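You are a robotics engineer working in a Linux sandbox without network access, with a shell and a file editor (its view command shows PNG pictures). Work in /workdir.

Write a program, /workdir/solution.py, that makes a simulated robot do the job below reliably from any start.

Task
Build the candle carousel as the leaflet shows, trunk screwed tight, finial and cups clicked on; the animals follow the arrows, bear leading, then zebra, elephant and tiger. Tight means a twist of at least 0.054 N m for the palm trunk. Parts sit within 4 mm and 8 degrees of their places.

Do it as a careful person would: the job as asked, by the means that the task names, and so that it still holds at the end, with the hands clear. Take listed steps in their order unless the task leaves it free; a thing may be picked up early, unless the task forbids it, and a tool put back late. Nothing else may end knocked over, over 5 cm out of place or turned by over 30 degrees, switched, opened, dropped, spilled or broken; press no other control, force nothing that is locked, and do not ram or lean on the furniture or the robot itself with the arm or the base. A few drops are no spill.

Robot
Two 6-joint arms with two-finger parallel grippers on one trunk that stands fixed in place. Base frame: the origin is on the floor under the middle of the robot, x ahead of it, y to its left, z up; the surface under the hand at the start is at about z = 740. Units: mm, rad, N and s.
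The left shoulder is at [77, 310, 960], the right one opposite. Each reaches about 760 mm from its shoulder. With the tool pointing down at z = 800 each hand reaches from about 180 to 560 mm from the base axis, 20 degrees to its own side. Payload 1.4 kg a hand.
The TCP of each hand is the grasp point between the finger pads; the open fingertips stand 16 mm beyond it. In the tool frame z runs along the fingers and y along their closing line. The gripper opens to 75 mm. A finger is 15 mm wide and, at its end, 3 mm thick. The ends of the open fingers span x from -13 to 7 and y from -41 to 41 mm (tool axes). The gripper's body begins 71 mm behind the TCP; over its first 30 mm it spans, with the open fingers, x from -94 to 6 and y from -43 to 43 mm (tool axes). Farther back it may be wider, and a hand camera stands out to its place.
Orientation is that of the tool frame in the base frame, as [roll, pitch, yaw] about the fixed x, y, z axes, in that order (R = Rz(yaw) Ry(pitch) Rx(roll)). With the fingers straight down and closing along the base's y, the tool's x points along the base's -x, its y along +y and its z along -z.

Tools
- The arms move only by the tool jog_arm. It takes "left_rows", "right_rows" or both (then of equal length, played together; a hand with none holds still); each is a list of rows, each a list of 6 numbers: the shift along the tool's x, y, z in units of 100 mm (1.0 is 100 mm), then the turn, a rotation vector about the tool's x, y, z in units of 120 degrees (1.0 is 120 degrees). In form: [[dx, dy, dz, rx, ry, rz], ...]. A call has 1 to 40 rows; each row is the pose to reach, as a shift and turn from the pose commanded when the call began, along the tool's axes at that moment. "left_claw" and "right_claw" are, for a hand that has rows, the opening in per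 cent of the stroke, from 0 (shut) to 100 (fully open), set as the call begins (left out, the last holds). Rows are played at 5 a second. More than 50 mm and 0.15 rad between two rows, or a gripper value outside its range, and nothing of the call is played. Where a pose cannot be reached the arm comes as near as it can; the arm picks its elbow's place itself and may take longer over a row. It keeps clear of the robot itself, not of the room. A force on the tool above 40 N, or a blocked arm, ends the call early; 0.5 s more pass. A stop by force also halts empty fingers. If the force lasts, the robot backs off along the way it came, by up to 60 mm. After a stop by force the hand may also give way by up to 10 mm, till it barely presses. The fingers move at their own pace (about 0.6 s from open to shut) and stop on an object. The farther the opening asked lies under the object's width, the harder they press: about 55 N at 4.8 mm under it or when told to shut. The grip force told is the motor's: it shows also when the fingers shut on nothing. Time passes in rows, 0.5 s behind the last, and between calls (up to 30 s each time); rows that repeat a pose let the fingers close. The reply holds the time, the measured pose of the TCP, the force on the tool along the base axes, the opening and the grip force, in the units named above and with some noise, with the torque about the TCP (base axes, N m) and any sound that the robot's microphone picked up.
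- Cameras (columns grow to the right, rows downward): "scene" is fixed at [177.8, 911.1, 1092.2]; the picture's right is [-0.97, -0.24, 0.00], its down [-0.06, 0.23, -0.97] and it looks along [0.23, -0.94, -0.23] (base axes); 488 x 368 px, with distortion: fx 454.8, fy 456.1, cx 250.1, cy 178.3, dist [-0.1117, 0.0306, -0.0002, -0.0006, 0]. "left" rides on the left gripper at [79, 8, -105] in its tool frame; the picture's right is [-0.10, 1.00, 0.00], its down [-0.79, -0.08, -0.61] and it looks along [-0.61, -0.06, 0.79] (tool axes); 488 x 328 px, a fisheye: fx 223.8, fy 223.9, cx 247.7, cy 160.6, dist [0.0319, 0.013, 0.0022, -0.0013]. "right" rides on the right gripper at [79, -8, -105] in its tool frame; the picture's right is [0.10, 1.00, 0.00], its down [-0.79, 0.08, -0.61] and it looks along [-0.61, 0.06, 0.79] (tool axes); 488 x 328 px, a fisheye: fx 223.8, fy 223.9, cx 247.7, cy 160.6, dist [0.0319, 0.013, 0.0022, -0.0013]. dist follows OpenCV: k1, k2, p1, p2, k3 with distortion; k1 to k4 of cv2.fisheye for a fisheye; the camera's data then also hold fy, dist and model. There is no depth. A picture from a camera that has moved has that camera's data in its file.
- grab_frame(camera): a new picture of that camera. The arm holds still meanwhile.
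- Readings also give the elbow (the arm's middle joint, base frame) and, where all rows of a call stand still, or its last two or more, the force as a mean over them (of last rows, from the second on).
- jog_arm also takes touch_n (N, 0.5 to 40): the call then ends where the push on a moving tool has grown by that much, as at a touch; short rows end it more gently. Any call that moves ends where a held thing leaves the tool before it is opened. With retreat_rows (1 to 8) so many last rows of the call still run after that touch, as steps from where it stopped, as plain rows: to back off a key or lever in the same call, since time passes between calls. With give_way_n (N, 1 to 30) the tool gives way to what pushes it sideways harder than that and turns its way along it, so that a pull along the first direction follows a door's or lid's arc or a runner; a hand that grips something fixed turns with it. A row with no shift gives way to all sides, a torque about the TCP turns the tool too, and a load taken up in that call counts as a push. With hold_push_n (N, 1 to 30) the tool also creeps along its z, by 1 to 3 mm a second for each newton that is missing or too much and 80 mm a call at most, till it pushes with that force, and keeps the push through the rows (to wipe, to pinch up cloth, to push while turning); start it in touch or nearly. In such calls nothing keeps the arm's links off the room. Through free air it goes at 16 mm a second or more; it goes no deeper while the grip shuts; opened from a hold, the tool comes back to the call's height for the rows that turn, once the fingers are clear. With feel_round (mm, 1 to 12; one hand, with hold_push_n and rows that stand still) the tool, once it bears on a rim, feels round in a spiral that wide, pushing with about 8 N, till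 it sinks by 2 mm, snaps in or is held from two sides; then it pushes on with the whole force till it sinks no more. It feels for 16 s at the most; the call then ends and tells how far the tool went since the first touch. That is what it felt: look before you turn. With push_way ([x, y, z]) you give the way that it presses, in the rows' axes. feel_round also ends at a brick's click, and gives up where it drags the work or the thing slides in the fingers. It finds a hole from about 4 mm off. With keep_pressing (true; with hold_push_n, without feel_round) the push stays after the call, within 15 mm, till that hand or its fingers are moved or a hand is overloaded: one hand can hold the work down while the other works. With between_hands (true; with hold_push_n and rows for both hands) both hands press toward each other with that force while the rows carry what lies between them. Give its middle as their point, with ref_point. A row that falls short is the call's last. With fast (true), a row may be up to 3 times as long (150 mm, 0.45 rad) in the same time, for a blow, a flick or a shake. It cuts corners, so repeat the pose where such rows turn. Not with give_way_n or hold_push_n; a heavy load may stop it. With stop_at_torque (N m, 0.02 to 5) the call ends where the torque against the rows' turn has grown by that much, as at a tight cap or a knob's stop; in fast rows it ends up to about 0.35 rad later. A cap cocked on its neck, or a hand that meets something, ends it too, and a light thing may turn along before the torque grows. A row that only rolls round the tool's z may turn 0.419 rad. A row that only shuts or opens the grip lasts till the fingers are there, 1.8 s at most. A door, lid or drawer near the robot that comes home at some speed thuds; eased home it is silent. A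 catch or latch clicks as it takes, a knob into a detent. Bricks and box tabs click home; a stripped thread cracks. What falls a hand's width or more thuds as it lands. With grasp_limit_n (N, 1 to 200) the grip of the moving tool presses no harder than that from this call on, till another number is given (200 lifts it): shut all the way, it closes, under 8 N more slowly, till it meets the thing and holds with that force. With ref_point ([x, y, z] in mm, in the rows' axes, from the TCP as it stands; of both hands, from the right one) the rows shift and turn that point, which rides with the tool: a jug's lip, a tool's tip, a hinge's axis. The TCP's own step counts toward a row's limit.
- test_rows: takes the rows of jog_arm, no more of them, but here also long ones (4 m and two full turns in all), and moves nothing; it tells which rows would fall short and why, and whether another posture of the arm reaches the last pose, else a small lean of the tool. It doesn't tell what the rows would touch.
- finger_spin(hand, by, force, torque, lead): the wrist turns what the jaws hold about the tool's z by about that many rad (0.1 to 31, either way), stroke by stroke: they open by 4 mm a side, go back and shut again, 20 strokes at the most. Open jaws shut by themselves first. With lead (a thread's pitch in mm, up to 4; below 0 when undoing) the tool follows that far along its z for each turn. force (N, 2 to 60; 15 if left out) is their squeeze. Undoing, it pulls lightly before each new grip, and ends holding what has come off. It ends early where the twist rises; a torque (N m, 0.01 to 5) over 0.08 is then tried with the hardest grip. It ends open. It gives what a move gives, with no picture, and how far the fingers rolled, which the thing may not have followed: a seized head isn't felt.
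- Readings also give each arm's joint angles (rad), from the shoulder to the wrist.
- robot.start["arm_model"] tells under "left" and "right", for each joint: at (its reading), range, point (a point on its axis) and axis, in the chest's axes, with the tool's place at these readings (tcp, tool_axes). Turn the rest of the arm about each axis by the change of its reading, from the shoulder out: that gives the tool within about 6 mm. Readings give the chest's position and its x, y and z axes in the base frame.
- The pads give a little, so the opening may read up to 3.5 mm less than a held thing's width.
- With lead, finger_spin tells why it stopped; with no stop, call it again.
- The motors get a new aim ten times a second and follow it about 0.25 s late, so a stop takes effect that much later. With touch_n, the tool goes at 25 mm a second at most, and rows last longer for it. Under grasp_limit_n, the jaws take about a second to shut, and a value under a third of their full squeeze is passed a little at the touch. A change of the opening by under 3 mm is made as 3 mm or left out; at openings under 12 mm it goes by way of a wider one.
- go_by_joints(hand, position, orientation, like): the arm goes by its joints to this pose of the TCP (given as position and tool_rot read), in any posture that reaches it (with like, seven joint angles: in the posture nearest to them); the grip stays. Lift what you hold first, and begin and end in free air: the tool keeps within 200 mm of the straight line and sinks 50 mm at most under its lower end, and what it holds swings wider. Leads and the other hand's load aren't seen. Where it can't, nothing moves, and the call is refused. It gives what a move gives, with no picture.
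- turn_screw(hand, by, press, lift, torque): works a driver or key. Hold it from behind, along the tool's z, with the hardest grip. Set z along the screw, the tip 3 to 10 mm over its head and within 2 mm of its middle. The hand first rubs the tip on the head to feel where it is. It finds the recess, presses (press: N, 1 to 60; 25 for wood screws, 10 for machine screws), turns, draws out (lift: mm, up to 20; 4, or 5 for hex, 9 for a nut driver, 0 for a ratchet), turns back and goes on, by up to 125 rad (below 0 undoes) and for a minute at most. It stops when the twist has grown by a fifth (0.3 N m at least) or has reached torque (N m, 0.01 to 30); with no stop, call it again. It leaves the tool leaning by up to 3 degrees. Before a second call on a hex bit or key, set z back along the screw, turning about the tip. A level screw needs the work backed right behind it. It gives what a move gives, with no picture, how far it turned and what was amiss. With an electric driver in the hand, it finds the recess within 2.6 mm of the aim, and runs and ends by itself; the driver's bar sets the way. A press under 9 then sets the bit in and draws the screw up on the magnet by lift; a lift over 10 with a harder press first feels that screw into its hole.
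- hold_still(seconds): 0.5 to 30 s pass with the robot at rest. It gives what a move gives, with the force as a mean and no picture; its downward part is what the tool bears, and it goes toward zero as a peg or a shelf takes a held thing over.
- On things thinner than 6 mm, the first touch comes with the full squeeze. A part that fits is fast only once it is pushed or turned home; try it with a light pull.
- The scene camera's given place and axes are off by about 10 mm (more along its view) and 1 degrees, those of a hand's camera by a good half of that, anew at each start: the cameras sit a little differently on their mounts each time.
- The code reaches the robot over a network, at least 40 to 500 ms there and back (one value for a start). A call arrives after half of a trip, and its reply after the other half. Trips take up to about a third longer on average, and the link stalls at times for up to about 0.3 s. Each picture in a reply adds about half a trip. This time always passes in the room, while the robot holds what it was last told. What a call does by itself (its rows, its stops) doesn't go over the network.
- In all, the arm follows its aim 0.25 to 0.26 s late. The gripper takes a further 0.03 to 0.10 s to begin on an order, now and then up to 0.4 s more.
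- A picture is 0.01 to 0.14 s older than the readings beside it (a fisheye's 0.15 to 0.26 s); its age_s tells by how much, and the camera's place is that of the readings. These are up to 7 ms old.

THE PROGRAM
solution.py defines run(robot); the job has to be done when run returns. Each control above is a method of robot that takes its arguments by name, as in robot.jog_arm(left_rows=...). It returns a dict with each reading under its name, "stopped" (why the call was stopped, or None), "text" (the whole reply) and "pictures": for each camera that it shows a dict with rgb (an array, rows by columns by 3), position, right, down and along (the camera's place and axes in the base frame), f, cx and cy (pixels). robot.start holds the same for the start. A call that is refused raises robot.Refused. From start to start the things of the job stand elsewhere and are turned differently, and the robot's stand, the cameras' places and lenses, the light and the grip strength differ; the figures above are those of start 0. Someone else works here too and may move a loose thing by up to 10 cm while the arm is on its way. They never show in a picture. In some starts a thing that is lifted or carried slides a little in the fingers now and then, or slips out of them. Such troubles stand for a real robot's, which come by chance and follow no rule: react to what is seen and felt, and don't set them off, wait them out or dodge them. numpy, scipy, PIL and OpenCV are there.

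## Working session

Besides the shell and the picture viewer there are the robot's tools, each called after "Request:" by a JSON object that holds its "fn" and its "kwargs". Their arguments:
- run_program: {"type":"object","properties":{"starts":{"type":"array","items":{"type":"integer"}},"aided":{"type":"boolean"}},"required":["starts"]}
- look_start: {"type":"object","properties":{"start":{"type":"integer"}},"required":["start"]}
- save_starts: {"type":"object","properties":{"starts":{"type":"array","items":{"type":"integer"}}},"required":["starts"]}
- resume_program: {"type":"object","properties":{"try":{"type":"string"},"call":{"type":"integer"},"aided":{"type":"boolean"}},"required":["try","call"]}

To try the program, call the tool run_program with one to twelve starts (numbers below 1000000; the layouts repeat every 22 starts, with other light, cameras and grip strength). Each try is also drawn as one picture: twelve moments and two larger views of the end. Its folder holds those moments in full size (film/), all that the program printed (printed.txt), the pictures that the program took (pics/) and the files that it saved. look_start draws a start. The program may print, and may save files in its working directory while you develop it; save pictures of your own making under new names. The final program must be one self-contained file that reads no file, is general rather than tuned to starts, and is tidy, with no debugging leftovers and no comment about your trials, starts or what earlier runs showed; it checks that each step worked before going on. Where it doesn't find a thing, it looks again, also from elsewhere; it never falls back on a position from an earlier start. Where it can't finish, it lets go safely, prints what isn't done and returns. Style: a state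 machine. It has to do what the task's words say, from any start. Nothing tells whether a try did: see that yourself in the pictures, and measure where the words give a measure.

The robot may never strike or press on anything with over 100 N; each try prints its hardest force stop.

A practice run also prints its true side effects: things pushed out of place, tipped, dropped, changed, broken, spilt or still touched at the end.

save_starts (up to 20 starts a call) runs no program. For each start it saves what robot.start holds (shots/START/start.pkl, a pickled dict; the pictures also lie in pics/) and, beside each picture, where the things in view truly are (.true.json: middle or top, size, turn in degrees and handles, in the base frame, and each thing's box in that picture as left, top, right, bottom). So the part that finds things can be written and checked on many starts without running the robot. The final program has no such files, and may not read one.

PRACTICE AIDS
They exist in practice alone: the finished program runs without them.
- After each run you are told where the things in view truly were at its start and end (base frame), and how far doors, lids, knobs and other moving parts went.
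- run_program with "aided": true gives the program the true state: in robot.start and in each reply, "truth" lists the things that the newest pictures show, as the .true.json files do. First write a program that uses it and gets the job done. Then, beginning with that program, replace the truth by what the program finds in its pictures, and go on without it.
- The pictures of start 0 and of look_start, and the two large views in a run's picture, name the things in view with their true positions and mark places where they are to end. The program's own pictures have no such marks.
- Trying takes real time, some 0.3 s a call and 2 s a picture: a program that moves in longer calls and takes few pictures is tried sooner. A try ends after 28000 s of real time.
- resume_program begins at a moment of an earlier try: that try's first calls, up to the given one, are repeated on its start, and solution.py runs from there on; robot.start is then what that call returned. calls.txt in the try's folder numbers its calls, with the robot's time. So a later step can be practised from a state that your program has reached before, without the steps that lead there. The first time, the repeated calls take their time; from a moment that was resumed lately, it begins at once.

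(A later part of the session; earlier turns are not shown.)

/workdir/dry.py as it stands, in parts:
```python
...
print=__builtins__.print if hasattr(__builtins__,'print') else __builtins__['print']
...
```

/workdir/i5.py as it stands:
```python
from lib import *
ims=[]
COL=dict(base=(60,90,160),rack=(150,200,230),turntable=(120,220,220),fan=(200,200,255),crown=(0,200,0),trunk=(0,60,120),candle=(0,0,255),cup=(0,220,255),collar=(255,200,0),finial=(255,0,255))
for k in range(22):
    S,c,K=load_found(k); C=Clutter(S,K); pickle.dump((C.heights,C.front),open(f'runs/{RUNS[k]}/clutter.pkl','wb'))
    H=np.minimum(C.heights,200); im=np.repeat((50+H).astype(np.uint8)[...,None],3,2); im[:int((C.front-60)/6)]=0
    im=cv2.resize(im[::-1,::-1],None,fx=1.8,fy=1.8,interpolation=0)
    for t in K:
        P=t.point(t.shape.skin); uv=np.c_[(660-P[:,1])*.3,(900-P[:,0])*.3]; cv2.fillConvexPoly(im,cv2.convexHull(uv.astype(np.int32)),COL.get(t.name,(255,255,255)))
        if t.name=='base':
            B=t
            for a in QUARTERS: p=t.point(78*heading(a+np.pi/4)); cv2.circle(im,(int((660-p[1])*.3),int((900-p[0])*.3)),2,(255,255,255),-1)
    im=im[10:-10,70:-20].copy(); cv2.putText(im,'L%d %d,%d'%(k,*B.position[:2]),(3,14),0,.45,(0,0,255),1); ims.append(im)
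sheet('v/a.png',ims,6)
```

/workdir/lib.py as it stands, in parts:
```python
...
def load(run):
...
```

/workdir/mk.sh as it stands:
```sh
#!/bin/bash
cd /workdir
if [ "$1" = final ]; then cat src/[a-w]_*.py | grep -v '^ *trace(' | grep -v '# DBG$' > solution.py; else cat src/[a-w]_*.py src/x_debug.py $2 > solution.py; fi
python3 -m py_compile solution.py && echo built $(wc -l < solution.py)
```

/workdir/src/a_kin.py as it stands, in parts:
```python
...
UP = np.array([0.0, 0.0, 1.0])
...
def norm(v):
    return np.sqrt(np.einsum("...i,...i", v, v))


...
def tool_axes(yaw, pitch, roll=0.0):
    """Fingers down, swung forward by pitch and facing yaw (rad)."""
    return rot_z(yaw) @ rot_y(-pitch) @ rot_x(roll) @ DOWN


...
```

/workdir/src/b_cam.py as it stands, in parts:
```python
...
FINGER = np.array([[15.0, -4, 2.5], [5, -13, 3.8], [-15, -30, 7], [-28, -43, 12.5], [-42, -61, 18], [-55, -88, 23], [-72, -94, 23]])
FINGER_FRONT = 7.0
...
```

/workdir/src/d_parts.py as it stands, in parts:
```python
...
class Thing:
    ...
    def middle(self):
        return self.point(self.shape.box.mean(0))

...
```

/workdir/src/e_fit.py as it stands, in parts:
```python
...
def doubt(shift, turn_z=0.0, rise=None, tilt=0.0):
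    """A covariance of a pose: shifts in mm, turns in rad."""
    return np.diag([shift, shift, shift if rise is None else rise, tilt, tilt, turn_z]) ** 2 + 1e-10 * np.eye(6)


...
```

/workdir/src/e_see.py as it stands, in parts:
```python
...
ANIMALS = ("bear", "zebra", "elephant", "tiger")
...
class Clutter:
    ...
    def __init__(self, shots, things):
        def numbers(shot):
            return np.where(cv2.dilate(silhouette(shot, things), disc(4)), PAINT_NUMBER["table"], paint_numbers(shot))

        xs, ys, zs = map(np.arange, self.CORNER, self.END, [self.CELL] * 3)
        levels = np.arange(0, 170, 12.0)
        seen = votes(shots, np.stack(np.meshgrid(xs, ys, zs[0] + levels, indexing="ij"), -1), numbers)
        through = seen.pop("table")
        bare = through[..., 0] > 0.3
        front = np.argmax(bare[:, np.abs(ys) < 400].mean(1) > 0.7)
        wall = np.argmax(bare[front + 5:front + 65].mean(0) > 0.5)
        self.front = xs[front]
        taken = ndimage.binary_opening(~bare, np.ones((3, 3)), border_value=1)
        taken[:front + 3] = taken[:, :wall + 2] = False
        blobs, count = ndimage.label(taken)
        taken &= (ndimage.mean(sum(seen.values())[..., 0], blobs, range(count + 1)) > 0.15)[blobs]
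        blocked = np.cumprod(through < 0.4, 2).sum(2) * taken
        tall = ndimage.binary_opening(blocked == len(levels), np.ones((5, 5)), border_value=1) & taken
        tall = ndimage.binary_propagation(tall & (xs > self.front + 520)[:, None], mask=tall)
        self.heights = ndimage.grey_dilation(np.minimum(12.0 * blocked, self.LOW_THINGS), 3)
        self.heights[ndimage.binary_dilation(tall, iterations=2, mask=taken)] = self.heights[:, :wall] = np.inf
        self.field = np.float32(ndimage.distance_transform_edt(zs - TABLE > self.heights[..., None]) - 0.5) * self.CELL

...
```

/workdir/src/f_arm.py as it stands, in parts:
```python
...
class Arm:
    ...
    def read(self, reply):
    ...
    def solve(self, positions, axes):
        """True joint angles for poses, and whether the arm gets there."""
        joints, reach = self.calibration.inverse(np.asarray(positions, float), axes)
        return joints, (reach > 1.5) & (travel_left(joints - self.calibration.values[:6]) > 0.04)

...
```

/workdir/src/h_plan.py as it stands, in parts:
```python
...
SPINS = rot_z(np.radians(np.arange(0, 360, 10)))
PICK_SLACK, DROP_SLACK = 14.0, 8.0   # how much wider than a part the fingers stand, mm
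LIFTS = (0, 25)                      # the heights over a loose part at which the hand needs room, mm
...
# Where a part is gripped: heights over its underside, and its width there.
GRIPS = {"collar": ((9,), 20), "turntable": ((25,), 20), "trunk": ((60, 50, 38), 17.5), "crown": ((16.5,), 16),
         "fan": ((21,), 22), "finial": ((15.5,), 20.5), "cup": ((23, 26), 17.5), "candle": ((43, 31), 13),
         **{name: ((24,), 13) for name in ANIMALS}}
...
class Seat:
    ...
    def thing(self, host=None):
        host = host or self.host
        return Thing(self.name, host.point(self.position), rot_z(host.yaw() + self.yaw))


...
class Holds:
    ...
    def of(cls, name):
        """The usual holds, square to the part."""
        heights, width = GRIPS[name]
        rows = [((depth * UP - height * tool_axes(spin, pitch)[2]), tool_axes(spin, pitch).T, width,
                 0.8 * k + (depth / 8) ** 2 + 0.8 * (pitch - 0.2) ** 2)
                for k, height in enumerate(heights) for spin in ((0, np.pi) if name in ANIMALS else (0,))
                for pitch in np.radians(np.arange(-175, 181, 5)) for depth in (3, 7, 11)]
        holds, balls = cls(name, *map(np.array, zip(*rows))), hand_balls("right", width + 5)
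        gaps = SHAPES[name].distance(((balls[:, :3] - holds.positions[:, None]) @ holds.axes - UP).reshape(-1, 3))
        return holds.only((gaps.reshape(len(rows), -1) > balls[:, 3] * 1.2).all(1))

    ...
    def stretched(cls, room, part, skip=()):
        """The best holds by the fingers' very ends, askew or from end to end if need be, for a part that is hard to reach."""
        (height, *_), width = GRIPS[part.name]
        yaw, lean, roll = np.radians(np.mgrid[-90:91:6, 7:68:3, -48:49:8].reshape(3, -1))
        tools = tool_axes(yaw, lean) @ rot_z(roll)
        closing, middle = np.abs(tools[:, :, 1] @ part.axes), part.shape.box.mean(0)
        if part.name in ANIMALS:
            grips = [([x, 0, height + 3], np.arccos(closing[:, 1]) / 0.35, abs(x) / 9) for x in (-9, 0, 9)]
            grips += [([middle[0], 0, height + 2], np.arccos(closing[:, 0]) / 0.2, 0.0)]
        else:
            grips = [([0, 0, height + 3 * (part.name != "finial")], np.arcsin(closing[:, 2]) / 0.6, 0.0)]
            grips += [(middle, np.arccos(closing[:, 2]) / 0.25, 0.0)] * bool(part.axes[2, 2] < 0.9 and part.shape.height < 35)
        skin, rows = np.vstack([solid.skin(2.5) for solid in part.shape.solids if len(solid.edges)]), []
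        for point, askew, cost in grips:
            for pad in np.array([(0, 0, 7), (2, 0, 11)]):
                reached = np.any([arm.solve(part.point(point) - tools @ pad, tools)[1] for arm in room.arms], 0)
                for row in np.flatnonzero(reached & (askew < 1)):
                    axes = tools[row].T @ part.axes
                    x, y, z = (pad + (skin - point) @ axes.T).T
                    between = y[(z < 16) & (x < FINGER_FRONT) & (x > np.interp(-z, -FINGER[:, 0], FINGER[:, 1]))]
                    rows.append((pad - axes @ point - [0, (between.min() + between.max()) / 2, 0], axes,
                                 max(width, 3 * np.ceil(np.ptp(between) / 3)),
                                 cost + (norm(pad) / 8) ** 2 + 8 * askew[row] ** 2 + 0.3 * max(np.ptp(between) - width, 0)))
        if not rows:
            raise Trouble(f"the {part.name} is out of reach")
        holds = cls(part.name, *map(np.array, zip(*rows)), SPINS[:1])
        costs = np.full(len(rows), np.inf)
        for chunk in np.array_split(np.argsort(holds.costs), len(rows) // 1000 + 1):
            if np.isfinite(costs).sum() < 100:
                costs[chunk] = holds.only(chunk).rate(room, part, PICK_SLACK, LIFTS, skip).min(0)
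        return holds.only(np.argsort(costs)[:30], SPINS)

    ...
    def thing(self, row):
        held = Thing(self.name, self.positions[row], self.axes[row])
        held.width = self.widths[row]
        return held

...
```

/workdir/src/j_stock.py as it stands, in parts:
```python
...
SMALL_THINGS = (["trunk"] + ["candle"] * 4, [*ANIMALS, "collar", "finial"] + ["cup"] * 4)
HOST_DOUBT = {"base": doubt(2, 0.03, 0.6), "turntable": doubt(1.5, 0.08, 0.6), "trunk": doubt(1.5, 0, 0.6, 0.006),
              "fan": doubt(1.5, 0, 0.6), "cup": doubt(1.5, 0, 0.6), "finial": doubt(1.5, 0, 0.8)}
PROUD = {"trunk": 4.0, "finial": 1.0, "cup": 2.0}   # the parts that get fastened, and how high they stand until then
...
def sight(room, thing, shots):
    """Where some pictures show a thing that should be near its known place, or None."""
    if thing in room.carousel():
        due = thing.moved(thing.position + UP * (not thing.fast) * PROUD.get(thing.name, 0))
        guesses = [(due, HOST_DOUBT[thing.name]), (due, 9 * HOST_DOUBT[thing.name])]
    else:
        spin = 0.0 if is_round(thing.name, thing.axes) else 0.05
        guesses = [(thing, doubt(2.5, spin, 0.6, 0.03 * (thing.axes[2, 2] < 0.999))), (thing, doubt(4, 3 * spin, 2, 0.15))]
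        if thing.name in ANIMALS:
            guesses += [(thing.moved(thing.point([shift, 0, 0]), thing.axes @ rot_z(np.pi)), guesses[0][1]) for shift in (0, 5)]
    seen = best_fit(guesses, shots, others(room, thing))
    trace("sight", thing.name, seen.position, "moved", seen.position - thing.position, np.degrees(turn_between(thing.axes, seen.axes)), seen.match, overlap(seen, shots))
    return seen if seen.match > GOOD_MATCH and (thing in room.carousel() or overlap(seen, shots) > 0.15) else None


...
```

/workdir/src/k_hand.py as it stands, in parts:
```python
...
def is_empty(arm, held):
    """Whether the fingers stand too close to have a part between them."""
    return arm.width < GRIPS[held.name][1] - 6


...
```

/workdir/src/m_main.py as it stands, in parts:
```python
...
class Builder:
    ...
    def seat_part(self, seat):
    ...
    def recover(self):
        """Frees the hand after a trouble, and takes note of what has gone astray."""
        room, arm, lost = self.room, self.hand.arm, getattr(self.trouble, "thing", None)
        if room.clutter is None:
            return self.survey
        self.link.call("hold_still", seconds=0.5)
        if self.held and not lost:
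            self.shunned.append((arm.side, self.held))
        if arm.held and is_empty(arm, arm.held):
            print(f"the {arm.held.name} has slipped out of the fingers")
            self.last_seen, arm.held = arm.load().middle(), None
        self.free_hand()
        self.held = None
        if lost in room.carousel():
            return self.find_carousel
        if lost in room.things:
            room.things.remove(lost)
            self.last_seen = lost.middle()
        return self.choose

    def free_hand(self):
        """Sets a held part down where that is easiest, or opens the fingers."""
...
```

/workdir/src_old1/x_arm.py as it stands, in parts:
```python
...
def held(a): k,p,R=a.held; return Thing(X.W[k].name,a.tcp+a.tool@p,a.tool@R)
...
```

View /workdir/v/a.png

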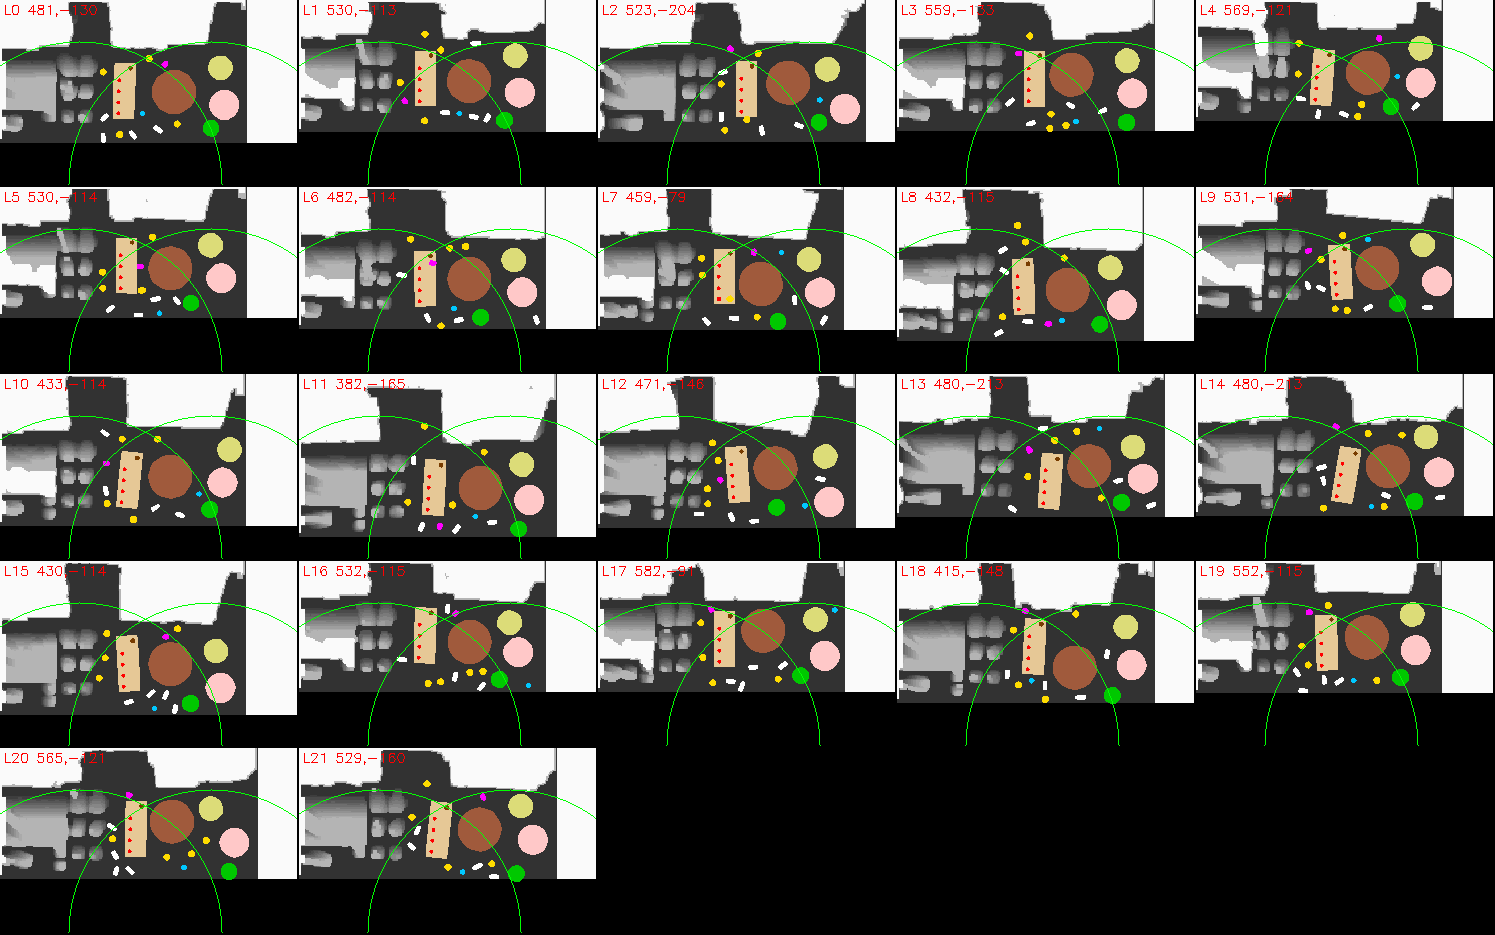

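```bash
cd /workdir && python3 - <<'E'
p='src/e_see.py'; s=open(p).read()
s=s.replace('''np.ones((5, 5)), border_value=1) & taken
''','''np.ones((5, 5)), border_value=1) & taken
        tall &= (xs > self.front + 390)[:, None]
''')
open(p,'w').write(s)
p='src/h_plan.py'; s=open(p).read()
old=s[s.index("        if part.name in ANIMALS:\n            grips = [([x, 0"):s.index("        if not rows:")]
s=s.replace(old,'''        if part.name in ANIMALS:
            grips = [([x, 0, height + 3], np.arccos(closing[:, 1]) / 0.35, abs(x) / 9) for x in (-9, 0, 9)]
            grips += [([middle[0], 0, height + 2], np.arccos(closing[:, 0]) / 0.2, 0.0)]
        elif abs(part.axes[2, 2]) < 0.7 and part.shape.height < 35:
            grips = [(middle, np.abs(tools[:, 2, 1]) / 0.4, 0.0)]
        else:
            grips = [([0, 0, height + 3], np.arcsin(closing[:, 2]) / 0.6, 0.0)]
        skin, rows = np.vstack([solid.skin(2.5) for solid in part.shape.solids]), []
        for point, askew, cost in grips:
            for pad in np.array([(0, 0, 7), (2, 0, 11), (2, -4, 11), (2, 4, 11)]):
                reached = np.any([arm.solve(part.point(point) - tools @ pad, tools)[1] for arm in room.arms], 0)
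                for row in np.flatnonzero(reached & (askew < 1)):
                    axes = tools[row].T @ part.axes
                    x, y, z = (pad * [1, 0, 1] + (skin - point) @ axes.T).T
                    between = y[(z < 16) & (x < FINGER_FRONT) & (x > np.interp(-z, -FINGER[:, 0], FINGER[:, 1]))]
                    rows.append((pad - axes @ point - [0, (between.min() + between.max()) / 2, 0], axes,
                                 max(width, 3 * np.ceil(np.ptp(between) / 3)),
                                 cost + (pad[2] / 8) ** 2 + abs(pad[1]) + 8 * askew[row] ** 2 + 0.3 * max(np.ptp(between) - width, 0)))
''')
open(p,'w').write(s)
E
export OMP_NUM_THREADS=1 OPENBLAS_NUM_THREADS=1; time python3 i5.py;  time python3 dry.py 2 3 4 5 6 7 8 9
```

```text
L2 24s c685 r1849 p234 colR2/3 turR1/1 FETCH:beaL2(w15 h2) beaR1/6 zebR0/1 eleR1/1 tigR0/1 truR0/0 croR2/5 ~3/0s fanR2/5 FETCH:finL3(w30 h4) finL4/5 ~3/0s [r1] cupR2/5 ~3/0s ~4/1s (39/49) [r3] ~3/0s cupL2/3 ~3/0s (-40/54) [r4] cupL2/13r ~4/0s cupR2/5 ~4/0s (-100/-39) [r4] cupR2/6 ~5/0s ~4/0s (129/-29) [r5] canL1/1 ~5/0s ~3/0s (-50/54) ~3/0s canR1/1 (29/59) canR2/4 ~5/1s (-100/-30) canL1/5 ~3/0s (-80/64) ~3/0s ~3/0s ~3/0s ***the carousel is built***
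L3 26s c706 r1915 p240 colR2/3 turR1/1 beaL1/14 zebR1/1 eleR1/1 tigL0/8r tigR1/2 truR0/1 ~3/0s ~3/0s croR3/6 fanR3/6 ~3/0s FETCH:finL6(w30 h8) finR2/4 [r2] cupL2/3 (-38/54) [r4] cupR3/4 ~4/0s (41/54) [r4] ~3/0s [r2] ~4/0s TOW[-61 -51] 1.0 cupR2/5 ~5/0s ~4/1s (-91/-40) [r4] cupL5/18r ~3/0s cupR2/5 (118/-30) [r4] canL1/1 ~3/0s ~3/0s (-51/54) ~3/0s canR0/1 (28/59) canR1/3 ~4/0s (-91/-25) canL1/4 ~3/0s ~3/0s (-81/64) ~3/0s ~3/0s ***the carousel is built***
L4 25s c697 r1900 p237 colR2/3 turR1/2 beaR1/7 zebR1/1 eleR0/2 tigR1/3 truL0/1 ~3/0s ~3/0s croR4/9 fanR4/9 ~4/0s FETCH:finR4(w27 h3) ~4/0s ~4/1s finR6/7 [r2] cupL2/3 (-38/54) [r4] ~3/0s cupR2/3 (41/54) [r4] [r2] ~3/0s TOW[-68 -57] 1.0 cupL2/14r cupR2/6 (128/-35) [r5] FETCH:cupL4(w21 h3) ~4/0s cupR3/6 ~5/1s (-101/-40) [r4] canL0/1 ~3/0s ~3/0s (-51/54) ~3/0s canR0/1 (28/59) canL1/4 ~3/0s (-81/64) ~3/0s ~3/0s canR1/5 ~4/0s (78/64) ~4/1s ***the carousel is built***
L5 23s c687 r1797 p235 colR2/3 turR1/2 beaR0/6 zebR1/1 eleR1/3 tigL1/1 truL0/1 croR3/7 fanR3/7 finL4/16r finL2/3 [r2] FETCH:cupL3(w18 h1) ~4/0s cupR2/4 ~4/0s (-80/-39) [r4] cupL2/3 (-40/54) [r4] ~3/0s [r2] ~3/0s TOW[-38 -32] 1.0 cupL3/8 ~3/0s (-91/59) ~3/0s [r6] ~3/0s cupR3/8 ~3/0s ~4/1s (88/60) [r5] ~3/0s canL1/1 ~3/0s ~3/0s (-41/59) ~3/0s canR0/1 (28/60) canL1/3 ~3/0s (-91/64) ~3/0s canR1/5 ~4/0s (78/65) ~4/0s ***the carousel is built***
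L6 21s c667 r1813 p228 colR2/3 turR1/1 beaR1/22 zebR1/8r zebR0/1 eleR0/1 tigL1/8r tigR0/1 truL0/0 croR2/5 fanR2/4 finL5/7 ~3/0s [r1] cupR3/4 ~3/0s (39/54) [r3] ~4/0s ~3/0s cupL2/3 (-40/55) [r4] ~3/0s cupR2/6 ~4/0s (-90/-34) [r4] cupL3/8 (-100/60) [r5] ~3/1s canL0/1 ~4/0s ~3/0s (-40/55) ~3/0s canR0/1 (29/59) canL1/3 ~3/0s (-90/65) ~5/0s canR2/3 ~4/0s ~3/0s (-90/-25) ~3/0s ~4/0s ~3/0s ***the carousel is built***
L7 32s c682 r1880 p231 colR2/3 turR1/1 beaL1/13 zebR0/1 eleR0/1 tigR0/8r tigL0/2 truL0/0 croR2/5 ~3/0s fanR2/4 FETCH:finL2(w24 h3) ~3/0s ~5/1s finR2/3 ~3/0s ~3/0s [r1] cupL2/3 (-38/54) [r4] ~3/0s cupR2/3 ~3/0s (41/54) [r3] cupR3/8 ~5/1s ~4/0s (101/59) [r4] cupL2/13r ~4/0s cupR2/5 ~4/1s ~5/1s (141/-35) [r5] canL1/1 ~4/0s ~3/0s (-38/54) ~3/0s canR0/1 ~4/0s ~3/0s (41/54) ~3/0s canR2/3 ~4/0s ~4/0s ~3/0s (-78/-19) canL1/3 ~3/0s (-98/64) ~3/0s ~4/0s ***the carousel is built***
L8 28s c689 r1880 p234 colR2/3 turR1/1 beaR2/15 ~3/0s zebR1/1 FETCH:eleL5(w15 h4) ~3/0s eleL0/7r eleR0/1 tigR0/1 truL0/0 croR3/4 fanR2/3 finR2/3 ~3/0s [r1] cupL2/3 ~4/0s (-49/55) [r3] ~3/0s cupR3/4 ~3/0s ~4/1s (50/54) [r3] cupL2/6 ~3/0s (80/-39) [r4] ~3/0s cupL4/15r ~3/0s ~4/1s cupR2/4 (-79/-40) [r4] canL1/1 ~3/0s ~3/0s (-49/55) ~3/0s canR0/1 ~4/0s ~3/0s (40/54) ~3/0s canL1/2 (-99/65) canR1/2 ~4/1s ~3/0s (-69/-19) ~4/0s ***the carousel is built***
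L9 29s c685 r1890 p235 FETCH:colR1(w21 h2) colR2/3 turR1/2 beaR1/6 zebR0/1 eleR1/2 tigR1/2 truR0/1 croR3/5 ~3/0s fanR3/6 FETCH:finL3(w30 h4) finL2/4 [r1] cupR3/6 ~3/0s ~6/1s (40/49) [r3] ~3/0s cupL2/3 (-39/54) [r4] ~3/0s cupL2/14r cupR2/6 ~4/1s (-99/-40) [r5] cupR2/6 ~4/0s ~3/0s (130/-35) [r5] canL0/1 ~3/0s ~3/0s (-39/54) ~3/0s canR0/1 ~4/0s ~3/0s (40/54) ~3/0s canL1/4 (-79/64) ~3/0s canR1/3 ~5/1s ~3/0s (-99/-35) ~3/0s ~3/0s ~4/0s ***the carousel is built***
real	0m41.769s
user	0m37.698s
sys	0m2.087s

real	3m31.630s
user	3m22.910s
sys	0m1.013s
```

```bash
cd /workdir && export OMP_NUM_THREADS=1 OPENBLAS_NUM_THREADS=1; time python3 dry.py 11 12 13 14 15 16 17 18 19 20 21 | sed 's/ ~[0-9]*\/[01]s//g'
```

```text
L11 29s c656 r1836 p223 colR2/3 turR1/1 beaR1/19 zebR1/2 FETCH:eleL2(w15 h2) eleR1/2 tigR4/5 truL0/0 croR2/4 fanR2/3 finR3/15r finL2/3 [r1] cupL2/3 (-49/54) [r3] cupR3/5 (-49/-35) [r3] cupR5/8 (40/-14) [r3] cupL2/5 (-109/54) [r3] canL1/1 (-49/54) canR1/2 (-19/-14) canR1/2 (70/-10) canR1/2 (-89/-25) ***the carousel is built***
L12 20s c628 r1779 p218 colR2/3 turR1/1 beaL3/8 zebR0/1 eleR1/1 tigR1/2 truR0/0 croR2/5 fanR2/4 finL2/4 [r1] cupL2/3 (-41/54) [r4] cupR4/7 (18/60) [r3] cupR3/8 (88/60) [r4] cupR3/7 (128/-20) [r4] canL1/1 (-41/54) canR0/1 (38/55) canR1/3 (-91/-24) canL1/3 (-101/64) ***the carousel is built***
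L13 28s c696 r1881 p237 FETCH:colR1(w21 h2) colR2/3 turR1/1 beaR0/14 zebR0/1 FETCH:eleR6(w42 h9) eleR1/2 tigR0/1 truR0/0 croR2/4 fanR2/4 finL4/16r finL2/3 [r1] cupL2/3 (-40/55) [r3] cupR3/6 (39/49) [r3] cupL2/13r cupR2/5 (119/-30) [r4] cupR4/7 ~5/2s (-90/-25) [r4] canL0/1 (-50/55) canR0/1 (39/54) canR1/2 (-90/-24) canR1/3 (119/-45) ***the carousel is built***
L14 23s c660 r1652 p227 colR2/3 turR1/2 beaR1/14 zebR0/1 eleR0/1 tigL2/10r tigR1/2 truR0/0 croR2/5 fanR2/4 FETCH:finL3(w30 h4) finL3/4 [r1] cupR2/4 (39/55) [r3] cupR2/6 (-40/50) [r3] cupR2/5 (119/-34) [r4] cupR3/7 (-100/-24) [r4] canL1/1 (-50/54) canR0/1 (29/60) canR1/3 (-100/-29) canL1/3 (-90/64) ***the carousel is built***
L15 21s c628 r1725 p218 colR2/3 turR1/1 beaR2/7 zebR0/1 eleR0/1 tigR1/2 truL0/0 croR3/4 fanR2/4 finR4/6 [r1] cupR2/4 (39/54) [r3] cupL2/3 (-50/54) [r3] cupL2/6 (-110/54) [r4] cupR3/8 (89/59) [r4] canL1/1 (-50/54) canR0/1 (39/54) canL1/3 (-100/64) canR1/2 (-80/-20) ***the carousel is built***
L16 27s c719 r1934 p244 colR2/3 turR1/2 FETCH:beaL3(w15 h2) beaL0/21r beaR0/14 zebR1/1 eleR1/1 tigL1/8r tigL0/1 FETCH:finL5(w27 h4) truL0/1 croR3/7 fanR4/7 finL2/4 [r2] cupL2/3 (-50/55) [r4] cupR2/3 (39/55) [r4] [r2] TOW[-38 -32] 1.0 cupR3/6 (-91/-40) [r5] cupR2/6 ~5/2s (138/-34) [r5] canL1/1 (-41/60) canR0/1 (28/60) canL1/3 (-91/65) canR1/5 (78/65) ***the carousel is built***
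L17 7s c244 r604 p84 FETCH:colR2(w21 h2) colR2/3 turR1/2 beaR1/8 zebR1/2 eleR1/2 tigR1/2 truL0/1 croRinf/inf ***plan: no hand can bring the crown to its place*** croRinf/inf croRinf/inf croRinf/inf croRinf/inf croRinf/inf croRinf/inf ***plan: no hand can bring the crown to its place*** croRinf/inf croRinf/inf croRinf/inf croRinf/inf croRinf/inf ***not done: crown, fan, finial, cup, cup, cup, cup, candle, candle, candle, candle***
L18 28s c670 r1828 p230 colR2/3 turR1/1 beaR0/7 zebR0/1 eleR3/4 tigR0/1 truL0/1 croR3/4 fanR2/3 FETCH:finL7(w30 h9) finL2/4 [r1] cupL2/3 (-48/54) [r3] cupR2/4 (41/54) [r3] cupR3/5 (-78/-40) [r3] cupL2/13r cupR2/5 (121/-30) [r4] canL0/1 (-48/54) canR0/2 (41/55) canL1/3 (-98/64) canR1/5 (91/59) ***the carousel is built***
L19 27s c696 r1866 p237 colR2/3 turR1/2 beaR0/7 zebR0/2 eleR1/1 tigR2/3 truL0/1 croR3/7 fanR3/8 FETCH:finL3(w30 h4) finL2/3 [r2] cupR2/4 (27/54) [r4] cupL2/4 (-42/54) [r4] [r2] TOW[-60 -34] 1.0 cupR3/7 ~5/2s (86/60) [r4] cupL2/14r cupR2/6 (126/-34) [r6] canR0/1 (26/55) canL0/1 (-43/59) canR1/3 (86/65) canL0/13r canR2/7 (126/-44) ***the carousel is built***
L20 9s c246 r606 p85 colR2/3 turR1/2 beaL0/16r beaR1/9 zebR0/1 eleR2/2 tigR2/4 truR0/1 croRinf/inf ***plan: no hand can bring the crown to its place*** croRinf/inf croRinf/inf croRinf/inf croRinf/inf croRinf/inf croRinf/inf ***plan: no hand can bring the crown to its place*** croRinf/inf croRinf/inf croRinf/inf croRinf/inf croRinf/inf ***not done: crown, fan, finial, cup, cup, cup, cup, candle, candle, candle, candle***
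L21 27s c710 r2018 p240 colR2/3 turR1/2 beaL0/12r beaR0/6 zebL0/1 eleR0/1 tigR1/2 truR0/1 croR2/5 fanR2/5 FETCH:finR2(w21 h2) finL3/4 [r1] cupL2/3 (-48/54) [r4] cupR2/3 (41/54) [r3] cupL2/13r cupR2/5 (-98/-40) [r4] cupL4/16r cupR2/5 (131/-35) [r5] canL0/1 (-48/54) canR0/1 (31/59) canL1/4 (-78/64) canR2/3 (-98/-34) ***the carousel is built***
real	4m11.646s
user	4m7.552s
sys	0m1.463s
```

```bash
cd /workdir && python3 - <<'E'
p='src/h_plan.py'; s=open(p).read()
s=s.replace('''GRIPS = {"collar": ((9,), 20), "turntable": ((25,), 20), "trunk": ((60, 50, 38), 17.5), "crown": ((16.5,), 16),
         "fan": ((21,), 22),''','''GRIPS = {"collar": ((9, 12), 20), "turntable": ((25,), 20), "trunk": ((60, 50, 38), 17.5), "crown": ((16.5, 19), 16),
         "fan": ((21, 24), 22),''')
s=s.replace('''        rows = [((depth * UP - height * tool_axes(spin, pitch)[2]), tool_axes(spin, pitch).T, width,
                 0.8 * k + (depth / 8) ** 2 + 0.8 * (pitch - 0.2) ** 2)''','''        rows = [(pad - height * tool_axes(spin, pitch)[2], tool_axes(spin, pitch).T, width,
                 0.8 * k + (pad[2] / 8) ** 2 + 0.8 * (pitch - 0.2) ** 2)''')
s=s.replace('''for pitch in np.radians(np.arange(-175, 181, 5)) for depth in (3, 7, 11)]''','''for pitch in np.radians(np.arange(-175, 181, 5)) for pad in PAD_POINTS]''')
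s=s.replace("for pad in np.array([(0, 0, 7), (2, 0, 11), (2, -4, 11), (2, 4, 11)]):","for pad in np.vstack([PAD_POINTS[1:], PAD_POINTS[-1] + [[0, -4, 0], [0, 4, 0]]]):")
s=s.replace("PICK_SLACK, DROP_SLACK = ","PAD_POINTS = np.array([(0, 0, 3), (0, 0, 7), (1.5, 0, 11)])   # where the pads may meet a part, in the tool's axes\nPICK_SLACK, DROP_SLACK = ")
open(p,'w').write(s)
E
export OMP_NUM_THREADS=1 OPENBLAS_NUM_THREADS=1; time python3 dry.py 17 20 | sed 's/ ~[0-9]*\/[01]s//g'
```

```text
L17 24s c700 r1843 p238 colR2/4 turR1/2 beaR1/8 zebR1/2 eleR1/2 tigR1/2 truL0/1 croR2/4 fanR2/3 FETCH:finL4(w27 h4) finL2/4 [r2] cupL2/3 (-36/55) [r4] cupL2/11r cupR2/3 (43/54) [r4] [r2] TOW[-77 -91] 1.0 cupR3/6 (124/-35) [r5] cupL1/13r cupR2/5 (-95/-40) [r4] canL1/1 (-45/60) canR0/1 (34/59) canL1/3 (-85/65) canR1/6 (84/64) ***the carousel is built***
L20 21s c708 r1737 p242 colR2/3 turR1/2 beaL0/16r beaR1/9 zebR0/1 eleR2/2 tigR2/4 truR0/1 croR2/4 fanR2/3 FETCH:finL3(w30 h4) finR2/4 [r2] cupL2/3 (-40/54) [r4] cupR2/3 (39/55) [r4] [r2] TOW[-75 -27] 1.0 cupR3/6 (-100/-39) [r4] cupL2/14r cupR2/6 (129/-34) [r5] canR0/1 (19/60) canL0/1 (-40/59) canR1/4 (79/65) canL1/5 (-90/64) ***the carousel is built***
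real	0m47.100s
user	0m46.358s
sys	0m0.341s
```

```bash
cd /workdir && python3 - <<'E'
p='src/m_main.py'; s=open(p).read()
old=s[s.index("        if arm.held and is_empty(arm, arm.held):"):s.index("        self.free_hand()\n        self.held = None")]
s=s.replace(old,'''        if arm.held and is_empty(arm, arm.held):
            print(f"the {arm.held.name} has slipped out of the fingers")
            part, arm.held = arm.load(), None
            if isinstance(self.target, Seat) and norm((part.position - self.target.thing().position)[:2]) < 8:
                self.part = part
                room.things.append(part)
                self.seat_part(self.target)
                return self.verify
            self.last_seen = part.middle()
''')
open(p,'w').write(s)
p='src/j_stock.py'; s=open(p).read()
s=s.replace('''"trunk": doubt(1.5, 0, 0.6, 0.006),
              "fan": doubt(1.5, 0, 0.6), "cup": doubt(1.5, 0, 0.6), "finial": doubt(1.5, 0, 0.8)}''','''"trunk": doubt(1.5, 0, 0.6, 0.006)}''')
s=s.replace('''        guesses = [(due, HOST_DOUBT[thing.name]), (due, 9 * HOST_DOUBT[thing.name])]''','''        prior = HOST_DOUBT.get(thing.name, doubt(1.5, 0, 0.7))
        guesses = [(due, prior), (due, 9 * prior)]''')
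open(p,'w').write(s)
E
echo '{}' > opt.json; ./mk.sh dbg
```

```text
built 2405
```

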